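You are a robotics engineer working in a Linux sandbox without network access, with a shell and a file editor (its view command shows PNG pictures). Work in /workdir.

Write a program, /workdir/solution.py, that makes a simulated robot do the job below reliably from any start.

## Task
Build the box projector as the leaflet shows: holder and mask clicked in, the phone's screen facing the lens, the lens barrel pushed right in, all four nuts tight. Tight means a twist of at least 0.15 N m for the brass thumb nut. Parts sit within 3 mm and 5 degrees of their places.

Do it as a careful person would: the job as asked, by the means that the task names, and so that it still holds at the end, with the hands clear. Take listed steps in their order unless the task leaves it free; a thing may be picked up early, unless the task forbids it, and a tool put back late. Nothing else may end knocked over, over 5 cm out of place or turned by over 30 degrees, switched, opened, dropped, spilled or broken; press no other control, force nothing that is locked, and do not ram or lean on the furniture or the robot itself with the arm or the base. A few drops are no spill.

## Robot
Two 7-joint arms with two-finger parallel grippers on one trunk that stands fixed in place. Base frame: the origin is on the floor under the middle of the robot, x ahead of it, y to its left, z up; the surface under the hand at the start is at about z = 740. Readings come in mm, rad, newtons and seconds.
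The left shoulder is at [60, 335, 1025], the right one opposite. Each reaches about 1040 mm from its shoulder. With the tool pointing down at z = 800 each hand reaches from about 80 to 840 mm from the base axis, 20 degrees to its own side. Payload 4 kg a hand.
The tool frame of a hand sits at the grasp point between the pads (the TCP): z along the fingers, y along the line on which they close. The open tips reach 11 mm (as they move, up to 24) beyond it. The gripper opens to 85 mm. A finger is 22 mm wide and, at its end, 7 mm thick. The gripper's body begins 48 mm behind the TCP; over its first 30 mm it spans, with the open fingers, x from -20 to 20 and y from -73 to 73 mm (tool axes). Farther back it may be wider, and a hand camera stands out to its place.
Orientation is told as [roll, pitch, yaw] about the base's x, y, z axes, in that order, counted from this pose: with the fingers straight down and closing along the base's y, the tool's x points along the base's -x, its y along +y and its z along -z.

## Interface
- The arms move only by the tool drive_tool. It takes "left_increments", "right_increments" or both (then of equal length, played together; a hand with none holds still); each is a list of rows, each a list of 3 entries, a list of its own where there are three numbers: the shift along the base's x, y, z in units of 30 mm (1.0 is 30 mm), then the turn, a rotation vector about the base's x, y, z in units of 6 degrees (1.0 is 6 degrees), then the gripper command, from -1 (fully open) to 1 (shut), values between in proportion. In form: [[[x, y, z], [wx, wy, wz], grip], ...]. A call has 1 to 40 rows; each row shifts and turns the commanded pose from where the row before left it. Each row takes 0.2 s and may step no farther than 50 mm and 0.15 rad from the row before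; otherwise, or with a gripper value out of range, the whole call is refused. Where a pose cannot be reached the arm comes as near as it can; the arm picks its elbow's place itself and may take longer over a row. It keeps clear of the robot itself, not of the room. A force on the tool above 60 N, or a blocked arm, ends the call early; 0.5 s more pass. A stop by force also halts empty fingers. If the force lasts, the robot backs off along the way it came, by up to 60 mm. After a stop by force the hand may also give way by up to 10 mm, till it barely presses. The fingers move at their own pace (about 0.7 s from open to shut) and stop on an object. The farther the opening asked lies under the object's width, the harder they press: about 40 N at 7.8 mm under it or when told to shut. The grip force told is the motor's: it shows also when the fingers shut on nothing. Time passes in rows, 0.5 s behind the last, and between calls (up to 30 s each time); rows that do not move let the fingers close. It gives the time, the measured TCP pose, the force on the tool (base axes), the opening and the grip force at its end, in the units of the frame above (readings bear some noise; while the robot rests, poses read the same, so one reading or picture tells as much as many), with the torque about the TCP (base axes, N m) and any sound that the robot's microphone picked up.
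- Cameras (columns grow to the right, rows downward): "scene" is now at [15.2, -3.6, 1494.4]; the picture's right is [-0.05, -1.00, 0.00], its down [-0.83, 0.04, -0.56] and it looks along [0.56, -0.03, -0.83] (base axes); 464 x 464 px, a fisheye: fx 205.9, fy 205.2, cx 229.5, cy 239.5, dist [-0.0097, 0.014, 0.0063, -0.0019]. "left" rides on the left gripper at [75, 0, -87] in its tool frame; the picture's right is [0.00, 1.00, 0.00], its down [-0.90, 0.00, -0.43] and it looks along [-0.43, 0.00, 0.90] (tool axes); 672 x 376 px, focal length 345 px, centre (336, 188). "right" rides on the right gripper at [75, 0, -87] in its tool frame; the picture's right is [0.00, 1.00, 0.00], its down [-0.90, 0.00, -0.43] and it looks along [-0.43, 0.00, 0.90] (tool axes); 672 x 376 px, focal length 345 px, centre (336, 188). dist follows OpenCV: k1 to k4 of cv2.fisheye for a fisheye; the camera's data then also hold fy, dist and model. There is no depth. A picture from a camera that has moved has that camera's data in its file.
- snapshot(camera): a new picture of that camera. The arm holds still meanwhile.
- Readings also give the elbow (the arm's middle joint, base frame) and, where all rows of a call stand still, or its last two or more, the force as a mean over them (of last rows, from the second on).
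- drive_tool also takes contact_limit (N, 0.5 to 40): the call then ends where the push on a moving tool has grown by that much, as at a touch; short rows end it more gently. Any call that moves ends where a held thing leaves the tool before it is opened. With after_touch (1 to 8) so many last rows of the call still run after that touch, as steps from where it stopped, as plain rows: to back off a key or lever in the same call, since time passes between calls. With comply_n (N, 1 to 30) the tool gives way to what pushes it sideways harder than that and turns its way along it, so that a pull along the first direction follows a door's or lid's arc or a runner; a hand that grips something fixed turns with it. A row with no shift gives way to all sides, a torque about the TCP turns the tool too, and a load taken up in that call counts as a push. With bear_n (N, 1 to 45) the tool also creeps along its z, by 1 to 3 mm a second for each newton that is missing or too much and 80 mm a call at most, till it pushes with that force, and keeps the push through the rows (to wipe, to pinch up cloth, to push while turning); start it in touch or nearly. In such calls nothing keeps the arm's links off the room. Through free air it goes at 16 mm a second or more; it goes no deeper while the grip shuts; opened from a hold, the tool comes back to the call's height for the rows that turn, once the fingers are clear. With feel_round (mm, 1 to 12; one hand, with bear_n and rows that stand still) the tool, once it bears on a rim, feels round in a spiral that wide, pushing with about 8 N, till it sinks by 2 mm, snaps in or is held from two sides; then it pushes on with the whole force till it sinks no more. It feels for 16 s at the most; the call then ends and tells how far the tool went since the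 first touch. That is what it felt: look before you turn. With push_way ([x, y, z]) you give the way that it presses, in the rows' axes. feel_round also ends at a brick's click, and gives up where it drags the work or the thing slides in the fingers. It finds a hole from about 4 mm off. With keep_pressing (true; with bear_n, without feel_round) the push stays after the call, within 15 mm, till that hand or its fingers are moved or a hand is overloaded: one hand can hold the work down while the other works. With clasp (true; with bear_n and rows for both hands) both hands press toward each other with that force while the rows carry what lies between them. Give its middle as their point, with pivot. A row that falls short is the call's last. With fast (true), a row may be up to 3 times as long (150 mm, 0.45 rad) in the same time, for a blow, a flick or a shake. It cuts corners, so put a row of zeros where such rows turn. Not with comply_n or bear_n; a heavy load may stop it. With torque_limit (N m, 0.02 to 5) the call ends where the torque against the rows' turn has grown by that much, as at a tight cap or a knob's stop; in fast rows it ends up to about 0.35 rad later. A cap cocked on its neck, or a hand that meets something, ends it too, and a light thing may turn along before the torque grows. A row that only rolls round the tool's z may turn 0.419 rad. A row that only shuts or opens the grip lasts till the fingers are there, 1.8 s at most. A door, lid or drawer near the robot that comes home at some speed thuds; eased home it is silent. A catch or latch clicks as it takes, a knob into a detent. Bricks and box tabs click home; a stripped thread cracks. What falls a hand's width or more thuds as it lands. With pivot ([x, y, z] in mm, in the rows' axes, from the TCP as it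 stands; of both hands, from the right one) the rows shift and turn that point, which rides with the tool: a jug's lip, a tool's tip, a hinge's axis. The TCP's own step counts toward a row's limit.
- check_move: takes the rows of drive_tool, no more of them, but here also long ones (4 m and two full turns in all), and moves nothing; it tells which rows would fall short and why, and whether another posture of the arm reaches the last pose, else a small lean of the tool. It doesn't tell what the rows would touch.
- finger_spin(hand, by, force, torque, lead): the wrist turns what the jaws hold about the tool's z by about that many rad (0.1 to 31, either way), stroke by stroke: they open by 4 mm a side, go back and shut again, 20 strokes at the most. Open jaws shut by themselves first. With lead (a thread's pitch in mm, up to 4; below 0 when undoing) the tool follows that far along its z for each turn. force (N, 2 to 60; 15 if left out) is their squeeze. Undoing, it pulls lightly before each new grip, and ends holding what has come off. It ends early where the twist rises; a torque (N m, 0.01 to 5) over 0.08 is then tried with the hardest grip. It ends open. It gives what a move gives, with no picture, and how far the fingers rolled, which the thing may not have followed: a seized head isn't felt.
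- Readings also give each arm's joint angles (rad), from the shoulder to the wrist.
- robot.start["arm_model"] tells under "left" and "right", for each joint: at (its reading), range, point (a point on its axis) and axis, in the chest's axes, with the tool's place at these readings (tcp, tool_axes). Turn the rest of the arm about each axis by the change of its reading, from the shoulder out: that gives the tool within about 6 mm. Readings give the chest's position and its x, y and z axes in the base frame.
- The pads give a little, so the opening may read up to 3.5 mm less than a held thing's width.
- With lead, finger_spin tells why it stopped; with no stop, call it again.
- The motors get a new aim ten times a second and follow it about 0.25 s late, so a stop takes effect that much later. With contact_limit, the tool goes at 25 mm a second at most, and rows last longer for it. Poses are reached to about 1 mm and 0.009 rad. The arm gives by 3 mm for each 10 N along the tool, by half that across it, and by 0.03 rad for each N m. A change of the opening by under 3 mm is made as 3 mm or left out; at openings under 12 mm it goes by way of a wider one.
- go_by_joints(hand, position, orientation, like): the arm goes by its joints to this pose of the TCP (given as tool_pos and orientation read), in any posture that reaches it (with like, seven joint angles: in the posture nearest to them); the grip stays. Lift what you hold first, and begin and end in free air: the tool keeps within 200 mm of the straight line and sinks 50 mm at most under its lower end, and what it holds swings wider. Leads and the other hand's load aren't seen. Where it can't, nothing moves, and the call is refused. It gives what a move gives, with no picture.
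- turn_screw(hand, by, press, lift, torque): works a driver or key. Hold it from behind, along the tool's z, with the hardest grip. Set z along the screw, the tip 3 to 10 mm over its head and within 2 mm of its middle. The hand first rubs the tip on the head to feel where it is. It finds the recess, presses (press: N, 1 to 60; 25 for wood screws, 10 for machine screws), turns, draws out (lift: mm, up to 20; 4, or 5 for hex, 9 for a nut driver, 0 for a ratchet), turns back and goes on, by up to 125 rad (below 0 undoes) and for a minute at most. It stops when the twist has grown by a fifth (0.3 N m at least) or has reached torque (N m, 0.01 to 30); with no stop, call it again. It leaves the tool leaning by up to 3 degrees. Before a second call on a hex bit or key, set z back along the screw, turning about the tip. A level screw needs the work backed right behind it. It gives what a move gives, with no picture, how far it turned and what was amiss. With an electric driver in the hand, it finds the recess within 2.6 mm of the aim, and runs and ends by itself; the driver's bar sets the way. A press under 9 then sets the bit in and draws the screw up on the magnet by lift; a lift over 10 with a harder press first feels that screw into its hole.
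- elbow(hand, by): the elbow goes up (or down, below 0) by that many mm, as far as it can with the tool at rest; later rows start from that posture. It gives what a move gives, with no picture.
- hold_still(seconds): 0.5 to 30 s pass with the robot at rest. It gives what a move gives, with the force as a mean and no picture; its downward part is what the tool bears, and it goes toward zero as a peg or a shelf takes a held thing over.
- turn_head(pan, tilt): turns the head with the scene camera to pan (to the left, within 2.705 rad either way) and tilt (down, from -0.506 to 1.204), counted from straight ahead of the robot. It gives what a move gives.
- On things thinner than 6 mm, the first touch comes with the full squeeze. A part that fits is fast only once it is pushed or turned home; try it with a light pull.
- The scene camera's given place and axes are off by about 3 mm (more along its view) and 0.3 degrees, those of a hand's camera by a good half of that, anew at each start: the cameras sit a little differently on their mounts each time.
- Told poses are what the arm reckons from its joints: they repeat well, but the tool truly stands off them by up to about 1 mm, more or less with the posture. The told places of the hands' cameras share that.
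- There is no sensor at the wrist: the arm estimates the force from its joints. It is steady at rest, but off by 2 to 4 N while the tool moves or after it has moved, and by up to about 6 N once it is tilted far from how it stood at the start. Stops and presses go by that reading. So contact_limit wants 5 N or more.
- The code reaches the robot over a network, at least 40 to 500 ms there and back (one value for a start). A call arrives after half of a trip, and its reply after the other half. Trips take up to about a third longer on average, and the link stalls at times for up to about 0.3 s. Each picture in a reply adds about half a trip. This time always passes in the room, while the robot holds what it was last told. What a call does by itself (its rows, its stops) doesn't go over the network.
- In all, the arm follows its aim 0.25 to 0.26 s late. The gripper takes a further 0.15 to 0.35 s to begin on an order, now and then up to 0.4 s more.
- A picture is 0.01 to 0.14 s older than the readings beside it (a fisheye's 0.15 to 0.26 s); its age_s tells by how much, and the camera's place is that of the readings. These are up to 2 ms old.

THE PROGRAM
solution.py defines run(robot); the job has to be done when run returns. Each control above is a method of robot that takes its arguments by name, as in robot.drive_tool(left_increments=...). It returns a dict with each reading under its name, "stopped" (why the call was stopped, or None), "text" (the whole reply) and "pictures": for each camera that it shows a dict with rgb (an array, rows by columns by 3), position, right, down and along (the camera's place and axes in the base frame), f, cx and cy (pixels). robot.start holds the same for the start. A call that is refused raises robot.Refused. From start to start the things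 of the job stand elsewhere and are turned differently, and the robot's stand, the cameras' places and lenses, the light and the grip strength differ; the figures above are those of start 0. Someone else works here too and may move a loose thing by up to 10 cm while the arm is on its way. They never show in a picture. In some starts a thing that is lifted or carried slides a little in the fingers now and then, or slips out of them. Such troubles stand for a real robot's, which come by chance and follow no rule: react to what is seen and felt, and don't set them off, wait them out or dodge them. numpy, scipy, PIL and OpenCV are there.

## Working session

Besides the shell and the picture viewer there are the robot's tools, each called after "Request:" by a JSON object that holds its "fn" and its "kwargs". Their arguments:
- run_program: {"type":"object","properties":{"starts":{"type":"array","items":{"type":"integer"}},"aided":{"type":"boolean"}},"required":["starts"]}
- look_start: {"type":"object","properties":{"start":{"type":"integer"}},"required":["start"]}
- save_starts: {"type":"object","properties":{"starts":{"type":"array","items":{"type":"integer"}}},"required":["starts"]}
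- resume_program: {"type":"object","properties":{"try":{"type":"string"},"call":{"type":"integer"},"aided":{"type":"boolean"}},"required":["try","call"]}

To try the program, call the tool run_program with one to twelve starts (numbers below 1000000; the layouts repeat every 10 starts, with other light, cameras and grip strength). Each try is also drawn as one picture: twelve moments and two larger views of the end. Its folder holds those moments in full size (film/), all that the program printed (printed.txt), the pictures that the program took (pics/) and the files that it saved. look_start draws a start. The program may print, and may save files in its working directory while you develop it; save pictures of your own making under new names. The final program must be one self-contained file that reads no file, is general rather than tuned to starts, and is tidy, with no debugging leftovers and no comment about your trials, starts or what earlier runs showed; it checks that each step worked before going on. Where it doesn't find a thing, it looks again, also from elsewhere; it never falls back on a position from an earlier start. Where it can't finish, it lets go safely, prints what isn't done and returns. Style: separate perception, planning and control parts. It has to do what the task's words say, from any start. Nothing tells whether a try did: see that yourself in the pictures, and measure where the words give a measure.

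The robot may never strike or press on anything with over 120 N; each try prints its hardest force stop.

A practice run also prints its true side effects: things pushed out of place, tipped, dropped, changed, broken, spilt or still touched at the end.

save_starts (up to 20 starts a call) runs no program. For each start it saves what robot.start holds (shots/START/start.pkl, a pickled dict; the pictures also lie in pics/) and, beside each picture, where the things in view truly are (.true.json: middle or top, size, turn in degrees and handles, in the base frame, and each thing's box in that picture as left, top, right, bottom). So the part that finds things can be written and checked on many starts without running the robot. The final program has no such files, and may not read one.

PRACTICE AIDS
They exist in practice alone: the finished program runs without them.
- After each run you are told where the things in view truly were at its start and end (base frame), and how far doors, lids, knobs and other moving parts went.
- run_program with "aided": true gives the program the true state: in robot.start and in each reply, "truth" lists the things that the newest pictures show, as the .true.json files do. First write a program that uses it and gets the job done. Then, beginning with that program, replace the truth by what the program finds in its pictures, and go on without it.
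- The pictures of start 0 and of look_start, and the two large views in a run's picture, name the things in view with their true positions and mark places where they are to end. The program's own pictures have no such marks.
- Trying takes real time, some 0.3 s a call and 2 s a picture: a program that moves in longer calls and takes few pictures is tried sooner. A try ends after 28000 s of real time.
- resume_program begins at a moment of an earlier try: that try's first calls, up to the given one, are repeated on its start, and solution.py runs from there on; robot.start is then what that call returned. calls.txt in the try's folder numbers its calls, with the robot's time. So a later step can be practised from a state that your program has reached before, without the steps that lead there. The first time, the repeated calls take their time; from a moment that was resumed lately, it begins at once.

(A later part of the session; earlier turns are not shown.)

```bash
cd /workdir/dev; wc -l s?_*.py; ls; cat ed.py
```

```text
   266 s1_geometry.py
   283 s2_kit.py
   578 s3_perception.py
   416 s4_planning.py
   162 s5_control.py
   608 s6_job.py
  2313 total
build.py
common.py
devlog.py
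devwords.py
dropped.pkl
e1.py
e10.py
e11.py
e12.py
e13.py
e14.py
e15.py
e16.py
e17.py
e2.py
e3.py
e4.py
e5.py
e6.py
e7.py
e8.py
e9.py
ed.py
found0.pkl
found1.pkl
found2.pkl
found3.pkl
found4.pkl
found5.pkl
found6.pkl
found7.pkl
found8.pkl
found9.pkl
lg
lib0.py
lib1.py
me.pkl
mock.py
mockall
old
p1.txt
s1_geometry.py
s2_kit.py
s3_perception.py
s4_planning.py
s5_control.py
s6_job.py
t2.py
t3.py
t_ba.py
t_base.py
t_bias.py
t_col.py
t_d.py
t_det.py
t_det2.py
t_e.py
t_f.py
t_g.py
t_h.py
t_m.py
t_n.py
t_np.py
t_o.py
t_p.py
t_plan.py
t_q.py
t_r.py
t_s.py
t_v.py
t_w.py
t_x.py
t_x2.py
v.py
w1.txt
w2.txt
x1.py
x2.py
x3.py
x4.py
x_common.py
x_state.py
def sub(f,a,b,n=1):
    s=open('/workdir/dev/'+f).read(); assert a in s,(f,a); open('/workdir/dev/'+f,'w').write(s.replace(a,b,n))
def cut(f,start,end,new):
    s=open('/workdir/dev/'+f).read(); a=s.index(start); b=s.index(end,a) if end else len(s); open('/workdir/dev/'+f,'w').write(s[:a]+new+s[b:])
```

```bash
cd /workdir/dev; cat s3_perception.py
```

```text
# ======================================================================================
# Perception
# ======================================================================================

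USUAL_WOOD = np.array([200.0, 172.0, 142.0])

# Tests on the logarithms of red over green, blue over green and brightness, each against the base plate's wood.
COLOURS = {
    "teal": lambda red, blue, light: (red < -0.35) & (blue < 0.45),
    "blue": lambda red, blue, light: blue > 0.55,
    "red": lambda red, blue, light: (red > 0.35) & (blue > -0.15),
    "brass": lambda red, blue, light: blue < -0.25,
    "brown": lambda red, blue, light: (red > np.where(light < -1.1, -0.03, 0.05)) & (red < 0.35) & (blue > -0.2),
    "grey": lambda red, blue, light: (np.abs(red + 0.15) < 0.12) & (blue < 0.5),
    "pale": lambda red, blue, light: (np.abs(red + 0.15) < 0.12) & (light > -1.1),
    "black": lambda red, blue, light: (red < 0) & (light < -0.6),
    "dark": lambda red, blue, light: light < -1.0,
}


class View:
    """A picture of a hand's camera. tool: where the hand was; mount: where the camera sits on it."""

    def __init__(self, picture, tool, mount, opening, wood=USUAL_WOOD):
        self.rgb = np.asarray(picture["rgb"], np.uint8)
        self.focal = picture["f"]
        self.centre = np.array([picture["cx"], picture["cy"]]) - 0.5
        self.size = np.array(self.rgb.shape[1::-1])
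        self.tool, self.mount, self.opening, self.wood = tool, mount, opening, wood
        self.blocked = []
        self.smooth = cv2.GaussianBlur(np.sqrt(self.rgb.astype(np.float32) * 255 + 400), (0, 0), 0.7)

    @property
    def camera(self):
        return self.tool @ self.mount

    @property
    def eye(self):
        return self.camera[:3, 3]

    def colours(self):
        logs = np.log((cv2.GaussianBlur(self.rgb.astype(np.float32), (0, 0), 0.8) + 3) / (self.wood + 3))
        tones = logs[..., 0] - logs[..., 1], logs[..., 2] - logs[..., 1], logs.mean(2)
        masks = {name: test(*tones) for name, test in COLOURS.items()}
        masks["brass"] |= (self.rgb[..., :2].min(2) > 250) & (self.rgb[..., 2] < 245)
        return masks

    def edge_maps(self):
        """How clearly an edge runs across each of twelve directions, at each pixel: in full, half and quarter size."""
        slopes = [cv2.Sobel(self.smooth, cv2.CV_32F, *order, scale=1 / 8) for order in ((1, 0), (0, 1))]
        xx, xy, yy = ((slopes[i] * slopes[j]).sum(2) for i, j in ((0, 0), (0, 1), (1, 1)))
        maps = []
        for angle in np.arange(12) * np.pi / 12:
            cos, sin = math.cos(angle), math.sin(angle)
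            across = np.maximum(xx * cos ** 2 + 2 * xy * cos * sin + yy * sin ** 2, 0)
            clear = np.sqrt(across) - 1.5 * np.sqrt(np.maximum(xx + yy - across, 0))
            maps.append(cv2.dilate(np.clip(28 * clear - 28, 0, 255).astype(np.uint8), np.ones((3, 3), np.uint8)))
        sizes = [np.array([cv2.GaussianBlur(m, (0, 0), 0.8) for m in maps])]
        for _ in range(2):
            sizes.append(np.array([cv2.pyrDown(cv2.dilate(m, np.ones((4, 4), np.uint8))) for m in sizes[-1]]))
        return sizes

    def project(self, points, camera=None):
        local = apply(inverse(self.camera if camera is None else camera), points)
        return self.centre + self.focal * local[..., :2] / np.maximum(local[..., 2:], 1.0)

    def rays(self, pixels):
        flat = (np.asarray(pixels, float) - self.centre) / self.focal
        return np.concatenate([flat, np.ones_like(flat[..., :1])], -1) @ self.camera[:3, :3].T

    def on_level(self, pixels, height):
        rays = self.rays(pixels)
        return self.eye + rays * (height - self.eye[2]) / np.minimum(rays[..., 2:], -0.05)

    def inside(self, pixels, border=4):
        return ((pixels > border) & (pixels < self.size - 1 - border)).all(-1)

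    def shows(self, points, screens=()):
        seen = self.inside(self.project(points))
        for solid in (Solid(finger_boxes(round(self.opening)), self.tool), *self.blocked, *screens):
            if seen.any():
                seen[seen] = ~solid.hides(points[seen], self.eye, -1.0)
        return seen

    def at(self, image, points):
        pixels = np.clip(np.round(self.project(points)).astype(int), 0, self.size - 1)
        return image[pixels[..., 1], pixels[..., 0]]

    def sample(self, image, pixels):
        pixels = pixels.astype(np.float32)
        return cv2.remap(image, pixels[..., 0], pixels[..., 1], cv2.INTER_CUBIC, borderMode=cv2.BORDER_REPLICATE)


def camera_axes(picture):
    return Rotation.from_matrix(np.column_stack([picture["right"], picture["down"], picture["along"]])).as_matrix()


def visible_edges(shape, pose, view, screens=()):
    """The shape's edge points in the view: in its own frame, in the picture, and their normals there."""
    edges = shape.edges_from(apply(inverse(pose), view.eye))
    points = apply(pose, edges[:, :3])
    seen = view.shows(points, screens)
    seen[seen] = ~Solid(shape.boxes, pose).hides(points[seen], view.eye)
    edges, points = edges[seen], points[seen]
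    pixels = view.project(points)
    along = view.project(points + edges[:, 3:6] @ pose[:3, :3].T) - pixels
    return edges, pixels, unit(along)[:, ::-1] * (1, -1)


def find_edges(view, pixels, normals, polarity, span):
    """How far along its normal the best edge lies from each pixel, and how strong it is."""
    steps = np.arange(-span - 1, span + 1.01, 0.5)
    line = pixels[:, None] + steps[:, None] * normals[:, None]
    beside = normals[:, None, ::-1] * (1, -1)
    profile = sum(view.sample(view.smooth, line + k * beside) for k in (-1, 0, 1)) / 3
    slope = profile[:, 2:] - profile[:, :-2]
    steps = steps[1:-1]
    strength = np.linalg.norm(slope, axis=2)
    peak = (strength[:, 1:-1] >= strength[:, :-2]) & (strength[:, 1:-1] > strength[:, 2:])
    peak &= slope[:, 1:-1].sum(2) * polarity[:, None] >= 0
    merit = peak * np.sqrt(strength[:, 1:-1]) * np.exp(-0.5 * (steps[1:-1] / span) ** 2)
    best = merit.argmax(1) + 1
    rows = np.arange(len(pixels))
    left, top, right = (strength[rows, best + k] for k in (-1, 0, 1))
    fine = np.clip((left - right) / np.minimum(2 * (left - 2 * top + right), -1e-6), -0.5, 0.5)
    return steps[best] + 0.5 * fine, top * (merit.max(1) > 0)


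@dataclass
class Match:
    """Edge points of a model and the lines in a picture that they should lie on."""
    view: View
    points: np.ndarray
    targets: np.ndarray
    normals: np.ndarray
    weights: np.ndarray

    def errors(self, pose, camera=None):
        return ((self.view.project(apply(pose, self.points), camera) - self.targets) * self.normals).sum(1)


def match_edges(shape, pose, view, span, screens=()):
    edges, pixels, normals = visible_edges(shape, pose, view, screens)
    if len(edges) == 0:
        return Match(view, edges[:, :3], pixels, normals, np.zeros(0))
    offset, strength = find_edges(view, pixels, normals, edges[:, 6], span)
    weights = np.clip((strength - 3.0) / 8.0, 0, 1)
    return Match(view, edges[:, :3], pixels + offset[:, None] * normals, normals, weights)


def solve(errors, weights, spread, start, scale, worth_at_most=60):
    """Robust least squares with a zero-mean prior. Returns the values and their covariance."""
    values = start.copy()
    base = errors(values)
    jacobian = np.column_stack([(errors(values + 0.01 * e) - base) / 0.01 for e in np.eye(len(values))])
    prior = np.diag(1 / np.asarray(spread, float) ** 2)
    worth = weights / (0.3 ** 2 * max(1.0, weights.sum() / worth_at_most))
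    for _ in range(5):
        now = base + jacobian @ (values - start)
        weighted = jacobian.T * (worth / (1 + (now / scale) ** 2) ** 2)
        normal = weighted @ jacobian + prior
        values = values - np.linalg.solve(normal, weighted @ now + prior @ values)
    return values, np.linalg.inv(normal)


@dataclass
class Fit:
    pose: np.ndarray
    quality: float
    count: int
    doubt: np.ndarray


def refine(shape, pose, views, spread, screens=(), axes=np.eye(3), spans=(5, 4, 3, 2, 2), start=None):
    """Fits the shape's edges to the pictures. spread: how far it may shift and turn along the axes."""
    change = np.zeros(6)
    if start is not None:
        change = (difference(start, pose).reshape(2, 3) @ axes).ravel()
    for span in spans:
        matches = [match_edges(shape, nudged(pose, change, axes), view, span, screens) for view in views]
        weights = np.concatenate([m.weights for m in matches])
        if weights.sum() < 6:
            return Fit(pose, 0.0, len(weights), np.asarray(spread, float))

        def errors(values):
            moved = nudged(pose, values, axes)
            return np.concatenate([m.errors(moved) for m in matches])

        change, covariance = solve(errors, weights, spread, change, 0.5 * span)
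    quality = float(np.mean(weights * (np.abs(errors(change)) < 0.9)))
    return Fit(nudged(pose, change, axes), quality, len(weights), np.sqrt(np.diag(covariance)))


def calibrate(views):
    """From views of the base plate: the camera's true mount, and the plate's pose in the views' frame."""
    fits = [refine(BASE, np.eye(4), [view], (6, 6, 6, 0.3, 0.3, 1), spans=(9, 6, 4, 3, 2, 2)) for view in views]
    matches = [match_edges(BASE, fit.pose, view, 2) for fit, view in zip(fits, views) if fit.quality > 0.5]
    if len(matches) < 3:
        raise Trouble("the base plate is not seen well enough")
    mount = views[0].mount

    def errors(values):
        camera, plate = mount @ nudged(np.eye(4), values[:6]), nudged(np.eye(4), values[6:12])
        return np.concatenate([m.errors(shifted(plate, shift), m.view.tool @ camera)
                               for m, shift in zip(matches, values[12:].reshape(-1, 3))])

    spread = np.r_[1.5, 1.5, 2, 0.2, 0.2, 0.2, 9, 9, 9, 0.03, 0.03, 2, np.full(3 * len(matches), 0.35)]
    weights = np.concatenate([m.weights for m in matches])
    values = np.zeros(len(spread))
    for scale in (20, 3, 1):
        values, _ = solve(errors, weights, spread, values, scale, 400)
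    return mount @ nudged(np.eye(4), values[:6]), nudged(np.eye(4), values[6:12])


def search(shape, poses, views, ways, reach, screens=(), step=1.0, count=3):
    """Slides each pose along two ways, and returns those that fit the edges best, the best first."""
    steps = [np.arange(-(r // step), r // step + 1) * step for r in np.broadcast_to(reach, 2)]
    scores = np.zeros((len(poses), *map(len, steps)), np.float32)
    sketch = np.vstack([apply(pose, shape.edges[::12, :3]) for pose in poses[::1 + len(poses) // 8]])
    views = [view for view in views if view.shows(sketch).any()]
    nearby = [[solid for solid in screens if solid.hides(sketch, view.eye, -3.0).any()] for view in views]
    for score, pose in zip(scores, poses):
        total = 10
        for view, solids in zip(views, nearby):
            edges, pixels, normals = visible_edges(shape, pose, view, solids)
            thin = slice(None, None, 1 + len(edges) // 250)
            points, pixels, normals = apply(pose, edges[thin, :3]), pixels[thin], normals[thin]
            moves = [((view.project(points + way) - pixels)[:, None] * s[:, None]).astype(np.float32) for way, s in zip(ways, steps)]
            places = (pixels.astype(np.float32) + 0.5)[:, None, None] + moves[0][:, :, None] + moves[1][:, None]
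            places = np.clip(places.astype(int), 0, view.size - 1)
            bins = np.round(np.arctan2(normals[:, 1], normals[:, 0]) * 12 / np.pi).astype(int) % 12
            score += view.edge_maps[0][bins[:, None, None], places[..., 1], places[..., 0]].sum(0)
            total += len(points)
        score /= 255 * total
    peaks = np.argwhere(scores == ndimage.maximum_filter(scores, (3, 5, 5)))
    peaks = peaks[np.argsort(-scores[tuple(peaks.T)])[:count]]
    return [shifted(poses[k], steps[0][i] * ways[0] + steps[1][j] * ways[1]) for k, i, j in peaks]


def locate(shape, pose, views, spread, screens=(), axes=np.eye(3), reach=12.0, swing=(0,)):
    """Finds a shape near its pose: first shifted along the first two axes and swung about the third, then finely."""
    poses = [turned(pose, turn(axes[:, 2], angle)) for angle in swing]
    starts = [pose, *search(shape, poses, views, axes.T[:2], reach, screens)]
    fits = [refine(shape, start, views, spread, screens, axes, (3, 3, 2, 2)) for start in starts]
    return max(fits, key=lambda fit: fit.quality - min(0.012 * sum(apart(fit.pose, pose)), 0.1))


def colour_share(shape, pose, views, screens=()):
    """How much of the shape's painted surface that is in view has the right colour."""
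    right = total = 0.0
    for view, (colour, patches) in itertools.product(views, shape.paint.items()):
        points = apply(pose, patches[:, :3])
        facing = (patches[:, 3:] @ pose[:3, :3].T * unit(view.eye - points)).sum(1)
        points, facing = points[facing > 0.1], facing[facing > 0.1]
        facing = facing * (view.shows(points, screens) & ~Solid(shape.boxes, pose).hides(points, view.eye))
        right += facing @ view.at(view.colours[colour], points)
        total += facing.sum()
    return (right + 1) / (total + 2)


def wood_colour(views):
    """The colour of the bare base plate."""
    points = faces([box((-45, 0), 110, (-1, 0))])[:, :3]
    return np.median(np.vstack([view.at(view.rgb, points[view.shows(points)]) for view in views]), axis=0)


def find_base(view, height):
    """The pose of the base plate, whose top is at about that height, or None. It is known by its red arrow."""
    _, _, stats, centres = cv2.connectedComponentsWithStats(view.colours["red"].astype(np.uint8))
    best = Fit(None, 0.45, 0, None)
    for pixels, centre in zip(stats[1:, cv2.CC_STAT_AREA], centres[1:]):
        arrow = view.on_level(centre, height)
        if 150 < pixels * (np.linalg.norm(arrow - view.eye) / view.focal) ** 2 < 800:
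            poses = [pose_of(arrow, turn(Z, yaw)) @ pose_of((-60, 0, 0)) for yaw in range(0, 360, 2)]
            for start in search(BASE, poses, [view], (X, Y), 6, step=1.5):
                fit = refine(BASE, start, [view], (8, 8, 8, 0.3, 0.3, 2), spans=(7, 5, 3, 2, 2))
                if fit.quality > best.quality and fit.count > 150:
                    best = fit
    return best.pose


def sunk(corners):
    """How far the lowest of the corners lies under the floor."""
    return (floor_at(corners) - corners[..., 2]).max(-1)


def judged(kind, fit, views, screens):
    """The fit with its quality lowered where the colours are wrong, little of the part is seen, or it cannot lie so."""
    share = colour_share(kind.shape, fit.pose, views, screens)
    possible = 1 if seat_holding(kind, fit.pose) else np.clip(1.2 - sunk(apply(fit.pose, kind.shape.corners)) / 10, 0.75, 1)
    return dataclasses.replace(fit, quality=fit.quality * min(share / 0.7, 1) * min(fit.count / 50, 1) * possible)


def laid_flat(shape, pose):
    """The pose without its lean, on the floor."""
< truncated lines 300-329 >
...iews, screens)]
    if fits[0].quality < 0.7 and not kind.racked(pose):
        swings = (0,) if apart(kind.nearest_alike(turned(pose, turn(Z, 30)), pose), pose)[1] < 10 else range(-3, 4)
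        poses = [turned(pose, turn(Z, k * swing_step(kind.shape, pose[2, :3]))) for k in swings]
        fits += [keep_level(kind, start, views, screens) for start in search(kind.shape, poses, views, (X, Y), 12, screens)]
    return max(fits, key=lambda fit: fit.quality + 0.05 * (fit is fits[0]))


def find_seated(kind, pose, views, screens):
    """The fit of a part that should sit at the pose. It is taken to do so unless the pictures speak against it."""
    fits = [refine(kind.shape, pose, views, np.full(6, 0.4), screens, spans=(3, 2, 2)),
            locate(kind.shape, pose, views, np.full(6, 2.0), screens, reach=6)]
    return max(fits, key=lambda fit: fit.quality + 0.12 * (fit is fits[0]))


def between_pads(hold, planned):
    """The hold without those changes from the planned one that flat pads do not allow."""
    slip = difference(inverse(hold) @ planned, np.eye(4))
    return planned @ inverse(nudged(np.eye(4), slip * (1, 0, 1, 0, 1, 0)))


def locate_in_hand(shape, pose, tool, views, screens, reach, swing):
    step = min(math.degrees(3.0 / np.linalg.norm(shape.corners, axis=1).max()), 8)
    angles = np.arange(-math.ceil(swing / step), math.ceil(swing / step) + 1) * step
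    return locate(shape, pose, views, (3, 3, 0.6, 0.3, 0.3, 3), screens, tool[:3, [2, 0, 1]], reach, angles)


def find_in_hand(kind, pose, tool, views, screens):
    """The fit of a held part, which may have slid and swung between the pads."""
    near = locate_in_hand(kind.shape, pose, tool, views, screens, 8, 4)
    far = near if near.quality > 0.66 else locate_in_hand(kind.shape, pose, tool, views, screens, 24, 40)
    return far if far.quality > near.quality + 0.08 else near


def lookalikes(kind, pose):
    """The pose, and those in which the part would fill much the same room and show the same colours, but another way round."""
    middle, size = next(iter(kind.shape.paint.values()))[:, :3].mean(0), np.ptp(kind.shape.corners, axis=0)
    poses = [pose]
    for axes in Rotation.create_group("O").as_matrix():
        other = pose @ pose_of(middle - axes @ middle, axes)
        if np.allclose(np.abs(axes) @ size, size, rtol=0.25) and all(apart(kind.nearest_alike(other, known), known)[1] > 20 for known in poses):
            poses.append(other)
    return poses


def other_way_round(kind, pose, fit, fingers, views, screens):
    """The pose of a held part if the pictures clearly show it another way round than the fit has it; else None."""
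    best = Fit(None, judged(kind, fit, views, screens).quality + 0.06, 0, None)
    for rival in lookalikes(kind, pose)[1:]:
        found = judged(kind, locate_in_hand(kind.shape, rival, fingers.pose, views, screens, 8, 0), views, screens)
        if found.quality > best.quality and fingers.gap(Solid(kind.shape.boxes, found.pose), np.eye(4)[None]) > -3:
            best = found
    return best.pose


class Aspects:
    """What a shape shows toward each of many directions: some points of its edges and of its paint, and how much of each."""

    DIRECTIONS, EDGES, PATCHES = 300, 40, 24

    def __init__(self, shape):
        height = 1 - (2 * np.arange(self.DIRECTIONS) + 1) / self.DIRECTIONS
        angle = np.arange(self.DIRECTIONS) * np.pi * (3 - math.sqrt(5))
        self.directions = np.c_[np.sqrt(1 - height ** 2) * np.cos(angle), np.sqrt(1 - height ** 2) * np.sin(angle), height]
        solid = Solid(shape.boxes, np.eye(4))
        patches = np.vstack([np.c_[points, np.full(len(points), k)] for k, points in enumerate(shape.paint.values())])
        points, paints, amounts = [], [], []
        for direction in self.directions:
            eye = 350 * direction
            edges = shape.edges_from(eye)
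            lengths = np.linalg.norm(np.cross(edges[:, 3:6], direction), axis=1) * ~solid.hides(edges[:, :3], eye)
            areas = np.maximum(patches[:, 3:6] @ direction, 0) * ~solid.hides(patches[:, :3], eye)
            edges, painted = edges[self.draw(lengths, self.EDGES)], patches[self.draw(areas, self.PATCHES)]
            points.append(np.vstack([edges[:, :3], painted[:, :3], edges[:, :3] + edges[:, 3:6]]))
            paints.append(painted[:, 6])
            amounts.append((lengths.sum(), areas.sum()))
        self.points, self.paints, self.amounts = np.float32(points), np.int32(paints), amounts / np.max(amounts, axis=0)

    @staticmethod
    def draw(weights, count):
        total = np.cumsum(weights)
        return np.searchsorted(total, (np.arange(count) + 0.5) / count * total[-1])


aspects_of = functools.cache(Aspects)


class Evidence:
    """What a view says for and against a part. Its colour counts only where the known things behind it lack that colour."""

    def __init__(self, view, shape, ground, things):
        self.view, self.aspects = view, aspects_of(shape)
        width, height = view.size // 4
        rays = view.rays(np.indices((width, height)).T.reshape(-1, 2) * 4 + 1.5)
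        things = [Solid(finger_boxes(round(view.opening)), view.tool), *things]
        depths = np.array([solid.entries(view.eye, rays) + 6 for solid in ground] + [solid.entries(view.eye, rays, -2) for solid in things])
        self.depth = depths.min(0).reshape(height, width)
        behind = np.where(self.depth.ravel() < np.inf, depths.argmin(0), len(depths))
        odds = []
        for colour in shape.paint:
            mask = view.colours[colour].astype(np.float32)
            usual = np.bincount(behind, mask[1::4, 1::4].ravel()) / np.maximum(np.bincount(behind), 1)
            usual = cv2.resize(np.clip(usual, 0.1, 0.85)[behind].reshape(height, width), mask.shape[::-1])
            odds.append(np.float32(mask * np.log(0.85 / usual) + (1 - mask) * np.log(0.15 / (1 - usual))) / 2)
        self.odds = [np.array(odds)]
        for _ in range(2):
            self.odds.append(np.array([cv2.pyrDown(image) for image in self.odds[-1]]))

    def pixels(self, points):
        """For points in the camera's frame: their columns and rows, and whether they are in plain sight."""
        view = self.view
        places = (np.float32(view.centre + 0.5) + np.float32(view.focal) * points[..., :2] / np.maximum(points[..., 2:], 1))
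        columns, rows = (np.clip(places[..., k], 0, view.size[k] - 1).astype(np.int32) for k in (0, 1))
        inside = (columns > 0) & (rows > 0) & (columns < view.size[0] - 1) & (rows < view.size[1] - 1)
        return places, columns, rows, inside & (points[..., 2] < self.depth[rows >> 2, columns >> 2])

    def colour_at(self, points):
        _, columns, rows, seen = self.pixels(apply(inverse(self.view.camera), points))
        return self.odds[1][:, rows >> 1, columns >> 1].max(0) * seen, seen

    def support(self, poses, coarse):
        """How much the picture, shrunk by half so many times, speaks for each of the poses."""
        aspects, support = self.aspects, np.zeros(len(poses))
        near = self.view.inside(self.view.project(poses[:, :3, 3]), -30)
        local = np.float32(inverse(self.view.camera) @ poses[near])
        axes, places = local[:, :3, :3], local[:, None, :3, 3]
        facing = ((places @ axes)[:, 0] @ aspects.directions.T).argmin(1)
        places, columns, rows, seen = self.pixels(aspects.points[facing] @ axes.swapaxes(1, 2) + places)
        edge, patch = slice(aspects.EDGES), slice(aspects.EDGES, aspects.EDGES + aspects.PATCHES)
        line = places[:, -aspects.EDGES:] - places[:, edge]
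        bins = np.round(np.arctan2(-line[..., 0], line[..., 1]) * (12 / np.pi)).astype(np.int32) % 12
        edges = self.view.edge_maps[coarse][bins, rows[:, edge] >> coarse, columns[:, edge] >> coarse] / np.float32(255)
        colours = self.odds[coarse][aspects.paints[facing], rows[:, patch] >> coarse, columns[:, patch] >> coarse]
        means = np.c_[((edges - 0.3) * seen[:, edge]).mean(1), (colours * seen[:, patch]).mean(1)]
        support[near] = (means * aspects.amounts[facing]) @ (1.5, 1.0)
        return support


def first_guesses(shape, evidence, screens, area, random):
    """Poses in all attitudes, on the floor or on top of things, most of them where the pictures show the part's colour."""
    cells = np.mgrid[area[0, 0]:area[1, 0]:6, area[0, 1]:area[1, 1]:6, 0:1].reshape(3, -1).T
    above = 1e4 * Z
    tops = np.max([above[2] * (1 - solid.entries(above, cells - above)) for solid in screens] + [floor_at(cells)], axis=0)
    weights = np.zeros(len(cells))
    for height in (5, 20, 40):
        odds, seen = np.sum([view.colour_at(cells + (tops + height)[:, None] * Z) for view in evidence], axis=0)
        weights = np.maximum(weights, (np.maximum(odds / (seen + 0.5) + 0.2, 0.03) * (seen > 0)) ** 2)
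    count = int(np.clip(40 * weights.sum(), 5000, 20000))
    picks = random.choice(len(cells), count, p=(weights + 1e-9) / (weights + 1e-9).sum())
    angles = random.integers(4, size=(count, 2)) * 90.0
    angles[np.arange(count), random.integers(2, size=count)] += random.uniform(-45, 45, count) * (random.random(count) < 0.5)
    poses = np.tile(np.eye(4), (count, 1, 1))
    poses[:, :3, :3] = Rotation.from_euler("xyz", np.c_[angles, random.uniform(0, 360, count)], degrees=True).as_matrix()
    poses[:, :2, 3] = cells[picks, :2] + random.uniform(-3, 3, (count, 2))
    poses[:, 2, 3] = np.where(random.random(count) < 0.3, tops[picks], floor_at(cells[picks])) - (poses[:, 2, :3] @ shape.corners.T).min(1)
    return poses


def best_of_each_place(poses, scores, count, each):
    """The indices of the best poses, but of no more than so many from one place."""
    kept, places = [], collections.Counter()
    for k in np.argsort(-scores)[:40 * count]:
        place = tuple(poses[k, :2, 3] // 30)
        places[place] += 1
        if places[place] <= each:
            kept.append(k)
    return kept[:count]


def jostled(shape, poses, step, random):
    """The poses after random moves that shift the shape's outline by about a step."""
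    radii = [np.linalg.norm(np.cross(shape.corners, axis), axis=1).max() for axis in np.eye(3)]
    moves = random.normal(0, step, (len(poses), 6)) * (random.random((len(poses), 6)) < 0.45)
    poses = poses.copy()
    poses[:, :3, 3] += moves[:, :3]
    poses[:, :3, :3] = poses[:, :3, :3] @ Rotation.from_rotvec(moves[:, 3:] / radii).as_matrix()
    poses[:, 2, 3] += np.maximum(sunk(shape.corners @ poses[:, :3, :3].swapaxes(1, 2) + poses[:, None, :3, 3]) - 2, 0)
    return poses


def climb(shape, poses, evidence, random):
    """Improves the poses by ever smaller random moves, and keeps ever fewer of them. Returns the good ones, the best first."""
    for coarse, step, count in ((2, 12, 240), (2, 7, 160), (1, 5, 120), (1, 3, 80), (0, 2, 50), (0, 1, 30)):
        scores = sum(view.support(poses, coarse) for view in evidence)
        kept = best_of_each_place(poses, scores, count, 2 + count // 12)
        poses, scores = poses[kept], scores[kept]
        for _ in range(5):
            tries = jostled(shape, np.repeat(poses, 8, axis=0), step, random)
            results = sum(view.support(tries, coarse) for view in evidence).reshape(-1, 8)
            better = results.max(1) > scores
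            poses[better] = tries[np.arange(len(poses)) * 8 + results.argmax(1)][better]
            scores = np.maximum(scores, results.max(1))
    note("  climbed", [(poses[k, :3, 3].round().tolist(), round(scores[k], 2)) for k in best_of_each_place(poses, scores, 5, 1)])  #DEV
    return [poses[k] for k in np.argsort(-scores) if scores[k] > 0.55 * scores.max()]


def polish(kind, fit, views, screens, random):
    """Tries poses around a fit that does not convince."""
    for _ in range(20):
        if not 0.3 < fit.quality < 0.7:
            break
        start = jostled(kind.shape, fit.pose[None], 5, random)[0]
        fit = max(fit, settle(kind, start, views, screens), key=lambda fit: fit.quality)
    return fit


def detect(kind, wanted, views, ground, things, area, hints, random):
    """The poses of up to so many parts of a kind, other than the known things: in racks or seats, at the hints, or anywhere in the area."""
    shape, found = kind.shape, []
    size = np.ptp(shape.corners, axis=0).max()

    def differs(pose, others, shift, angle=360):
        gaps = (apart(kind.nearest_alike(pose, other), other) for other in others)
        return all(gap[0] > shift or gap[1] > angle for gap in gaps)

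    def is_free(pose):
        rivals = [solid.pose for solid in (*things, *found) if solid.extent.max() < 0.7 * size]
        return differs(pose, rivals, 10) and all(Solid(shape.boxes, pose).gap(other, np.eye(4)[None]) > -3 for other in found)

    def candidates(screens):
        evidence = [Evidence(view, shape, ground, [*things, *found]) for view in views]
        tried, level = [], []
        for pose in climb(shape, first_guesses(shape, evidence, screens, area, random), evidence, random):
            if len(tried) < 3 + 4 * wanted and is_free(pose):
                for variant in lookalikes(kind, pose) if differs(pose, tried, 20) else [pose]:
                    flat = laid_flat(shape, variant)
                    tried += [variant] if differs(variant, tried, 4, 12) else []
                    level += [flat] if differs(flat, level, 10, 20) and not differs(flat, [variant], 15, 30) else []
        return [settle(kind, pose, views, screens) for pose in tried] + [find_again(kind, pose, views, screens) for pose in level]

    usual = kind.racks + [shifted(seat.pose, (seat.snap + seat.thread) * seat.way) for seat in LEAFLET if seat.kind is kind]
    fits = [keep_level(kind, pose, views, ground + things) for pose in usual]
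    fits += [settle(kind, variant, views, ground + things) for pose in usual + hints for variant in lookalikes(kind, pose)]
    levels = [0.62, 0.52, 0.4]
    while levels and len(found) < wanted:
        screens, best = [*ground, *things, *found], []
        fits += candidates(screens)
        note("  fits", [(f.pose[:3, 3].round().tolist(), round(f.quality, 2)) for f in sorted(fits, key=lambda fit: -fit.quality)[:8]])  #DEV
        for fit in sorted(fits, key=lambda fit: -fit.quality):
            if len(best) + len(found) < wanted and is_free(fit.pose) and differs(fit.pose, [other.pose for other in best], 19):
                best.append(polish(kind, fit, views, screens, random))
        fits += best
        good = [fit for fit in best if fit.quality > levels[0] and is_free(fit.pose)]
        levels = levels if good else levels[1:]
        for fit in good:
            if is_free(fit.pose):
                note("detected", kind.name, fit.pose[:3, 3], fit.pose[2, :3], "q %.2f" % fit.quality, fit.count)  #DEV
                rise = 0 if seat_holding(kind, fit.pose) else np.clip(sunk(apply(fit.pose, shape.corners)), 0, 1.5)
                found.append(Solid(shape.boxes, shifted(fit.pose, rise * Z)))
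    return [solid.pose for solid in found]
```

```bash
cd /workdir/dev; sed -n 296,335p s3_perception.py; cat t_s.py; cat common.py
```

```text
def laid_flat(shape, pose):
    """The pose without its lean, on the floor."""
    upmost = np.abs(pose[2, :3]).argmax()
    axes = Rotation.align_vectors([Z], [pose[:3, upmost] * np.sign(pose[2, upmost])])[0].as_matrix() @ pose[:3, :3]
    return pose_of((*pose[:2, 3], floor_at(pose[:3, 3]) - (shape.corners @ axes[2]).min()), axes)


def keep_level(kind, pose, views, screens):
    """The fit of a part that keeps the height and lean of the pose, or stands in its rack."""
    if kind.racked(pose):
        return judged(kind, refine(kind.shape, pose, views, (2, 0.1, 0.1, 0.05, 0.7, 0.7), screens, pose[:3, :3]), views, screens)
    return judged(kind, refine(kind.shape, pose, views, (3, 3, 0.4, 0.3, 0.3, 5), screens, spans=(4, 3, 2, 2)), views, screens)


def settle(kind, pose, views, screens):
    """The fit of a part near the pose. It is taken to lie flat unless the pictures speak against it."""
    free = judged(kind, refine(kind.shape, pose, views, (3, 3, 3, 6, 6, 6), screens, spans=(4, 3, 2, 2)), views, screens)
    fits = [dataclasses.replace(free, quality=0.88 * free.quality)]
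    level = laid_flat(kind.shape, free.pose)
    if apart(level, free.pose)[0] < 5 and apart(level, free.pose)[1] < 15:
        fits.append(keep_level(kind, level, views, screens))
    return max(fits, key=lambda fit: fit.quality)


def swing_step(shape, axis):
    """The turn about an axis of the part that moves its outline by a few millimetres."""
    return min(math.degrees(3.5 / np.linalg.norm(np.cross(shape.corners, axis), axis=1).max()), 8)


def find_again(kind, pose, views, screens):
    """The best fit of a part that may lie a little beside its known pose."""
    fits = [keep_level(kind, pose, views, screens)]
    if fits[0].quality < 0.7 and not kind.racked(pose):
        swings = (0,) if apart(kind.nearest_alike(turned(pose, turn(Z, 30)), pose), pose)[1] < 10 else range(-3, 4)
        poses = [turned(pose, turn(Z, k * swing_step(kind.shape, pose[2, :3]))) for k in swings]
        fits += [keep_level(kind, start, views, screens) for start in search(kind.shape, poses, views, (X, Y), 12, screens)]
    return max(fits, key=lambda fit: fit.quality + 0.05 * (fit is fits[0]))

from common import *
import common,time
run='020_start204'
print([ (n,lv(run,n).side[0]) for n in range(9,25)])
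vs=[lv(run,n) for n in range(11,21)]
ground=[Solid(BASE.boxes,np.eye(4)),*fixtures()]
best=[]
for tilt in range(20,91,10):
    p=pose_of((-206,-109,-9.5),turn(X,tilt))
    f=refine(NUT.shape,p,vs,(3,3,3,6,6,6),ground,spans=(4,3,2,2)); j=judged(NUT,f,vs,ground)
    print(tilt,f.pose[:3,3],f.pose[:3,2],'raw %.2f judged %.2f'%(f.quality,j.quality),f.count,'sunk %.1f'%sunk(apply(f.pose,NUT.shape.corners)),'share %.2f'%colour_share(NUT.shape,f.pose,vs,ground))
    best.append((f.quality,f.pose))
true=max(best,key=lambda b:b[0])[1]
ev=[Evidence(v,NUT.shape,ground,[]) for v in vs]
print('support true',[sum(e.support(true[None],c) for e in ev) for c in (2,1,0)])
rng=np.random.default_rng(0)
for k in range(3):
    ps=climb(NUT.shape,first_guesses(NUT.shape,ev,ground,box((-240,-170),(-140,-80),0),rng),ev,rng)
    print([(p[:3,3].round().tolist(),p[:3,2].round(1).tolist(),round(float(sum(e.support(p[None],0) for e in ev)[0]),1)) for p in ps[:6]])
    print([round(settle(NUT,v,vs,ground).quality,2) for p in ps[:6] for v in lookalikes(NUT,p)])
import pickle,os
note=lambda *a:None
for _f in ['s1_geometry.py','s2_kit.py','s3_perception.py','s4_planning.py','s5_control.py','s6_job.py']:
    if os.path.exists('/workdir/dev/'+_f): exec(compile(open('/workdir/dev/'+_f).read(),_f,'exec'))
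leaflet_steps=lambda:list(LEAFLET)
from v import load,sheet,rect,bgr
np.set_printoptions(precision=2,suppress=True,linewidth=200)
BASES={0:(560,55),1:(610,155),2:(560,-45),3:(610,105),4:(560,55),5:(610,155),6:(610,5),7:(610,55),8:(610,155),9:(560,5)}
def trueB(s): return pose_of((*BASES[s%10],761),turn(Z,-90))
def camera_pose(p): return pose_of(p['position'],camera_axes(p))
def on_tool(s,side):
    d=pickle.load(open(f'/workdir/shots/{s}/start.pkl','rb'))
    tool=pose_of(d[side+'_tool_pos'],Rotation.from_euler('xyz',d[side+'_orientation']).as_matrix()@TOOL_DOWN)
    return inverse(tool)@camera_pose(d['pictures'][side])
ME=pickle.load(open('/workdir/dev/me.pkl','rb'))
def vw(s,n,run='007_start%d',side=None):
    p=load(run%s if '%' in run else run,n); side=side or p.get('side','left')
    ot=on_tool(s,side); v=View(p,inverse(trueB(s))@camera_pose(p)@inverse(ot),ot@ME[s,side[0].upper()],p.get('opening',85)); v.truth=p.get('truth'); return v
def draw(shape,pose,view,screens=(),s=2,im=None,col=(0,255,0)):
    if im is None: im=cv2.resize(view.rgb[...,::-1],None,fx=s,fy=s,interpolation=cv2.INTER_CUBIC)
    e,px,n=visible_edges(shape,pose,view,screens)
    for u in px: cv2.circle(im,(int(round((u[0]+.5)*s-.5)),int(round((u[1]+.5)*s-.5))),0 if s<2 else 1,col,-1)
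    return im
def zoom(shape,pose,view,w=440,h=330,screens=()):
    e,px,n=visible_edges(shape,pose,view,screens)
    lo,hi=px.min(0)-8,px.max(0)+8; s=min(w/(hi-lo)[0],h/(hi-lo)[1],6); c=(lo+hi)/2
    M=np.array([[s,0,w/2-s*c[0]],[0,s,h/2-s*c[1]]]); im=cv2.warpAffine(view.rgb[...,::-1].copy(),M,(w,h),flags=cv2.INTER_CUBIC)
    for u in px@M[:,:2].T+M[:,2]: cv2.circle(im,(int(round(u[0])),int(round(u[1]))),1,(0,255,0),-1)
    return im
def kin(s,side):
    d=pickle.load(open(f'/workdir/shots/{s}/start.pkl','rb'))
    tool=pose_of(d[side+'_tool_pos'],Rotation.from_euler('xyz',d[side+'_orientation']).as_matrix()@TOOL_DOWN)
    k=Kinematics(d['arm_model'][side],pose_of(d['chest position'],np.array(d['chest axes']).T),tool); k.side=side; k.frame=trueB(s); return k
def true_parts(s):
    """approximate poses in B from the saved truth"""
    tr={}
    for n in ['Ls0','Ls1','Ls2','Ls3','Lc0']:
        for t in load('007_start%d'%s,n)['truth']: tr[(t['name'],tuple(t['centre']))]=t
    out=[]; iB=inverse(trueB(s))
    for (n,c),t in tr.items():
        k=POST if 'post' in n else NUT if 'nut' in n else LID if 'lid' in n else HOLDER if 'holder' in n else None
        if k is None: continue
        R=turn(Z,t['yaw'])
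        if k is POST and t['tilt']==90: R=R@turn(X,90)
        if k is HOLDER and t['tilt']==90: R=R@turn(Y,90)
        out.append((k,iB@pose_of(c,R)))
    if s==0: out.append((NUT,iB@pose_of((690,233,756))))
    if s==8: out.append((NUT,iB@pose_of((708,323,756))))
    for k in (PHONE,MASK,BLUE,RED,LENS,BARREL): out+=[(k,r) for r in k.racks]
    return out
def describe(t):
    z=t[:3,2]; return 'tilt %3.0f camup %4.1f camdir %4.0f'%(np.degrees(np.arccos(-z[2].clip(-1,1))),t[2,0],np.degrees(np.arctan2(t[1,0],t[0,0])))
def lv(run,n):
    p=load(run,'v%03d'%n); v=View(p,p['tool'],p['mount'],p['opening'],p.get('wood',USUAL_WOOD)); v.truth=p['truth']; v.frame=p['frame']; v.side=p['side']; return v
```

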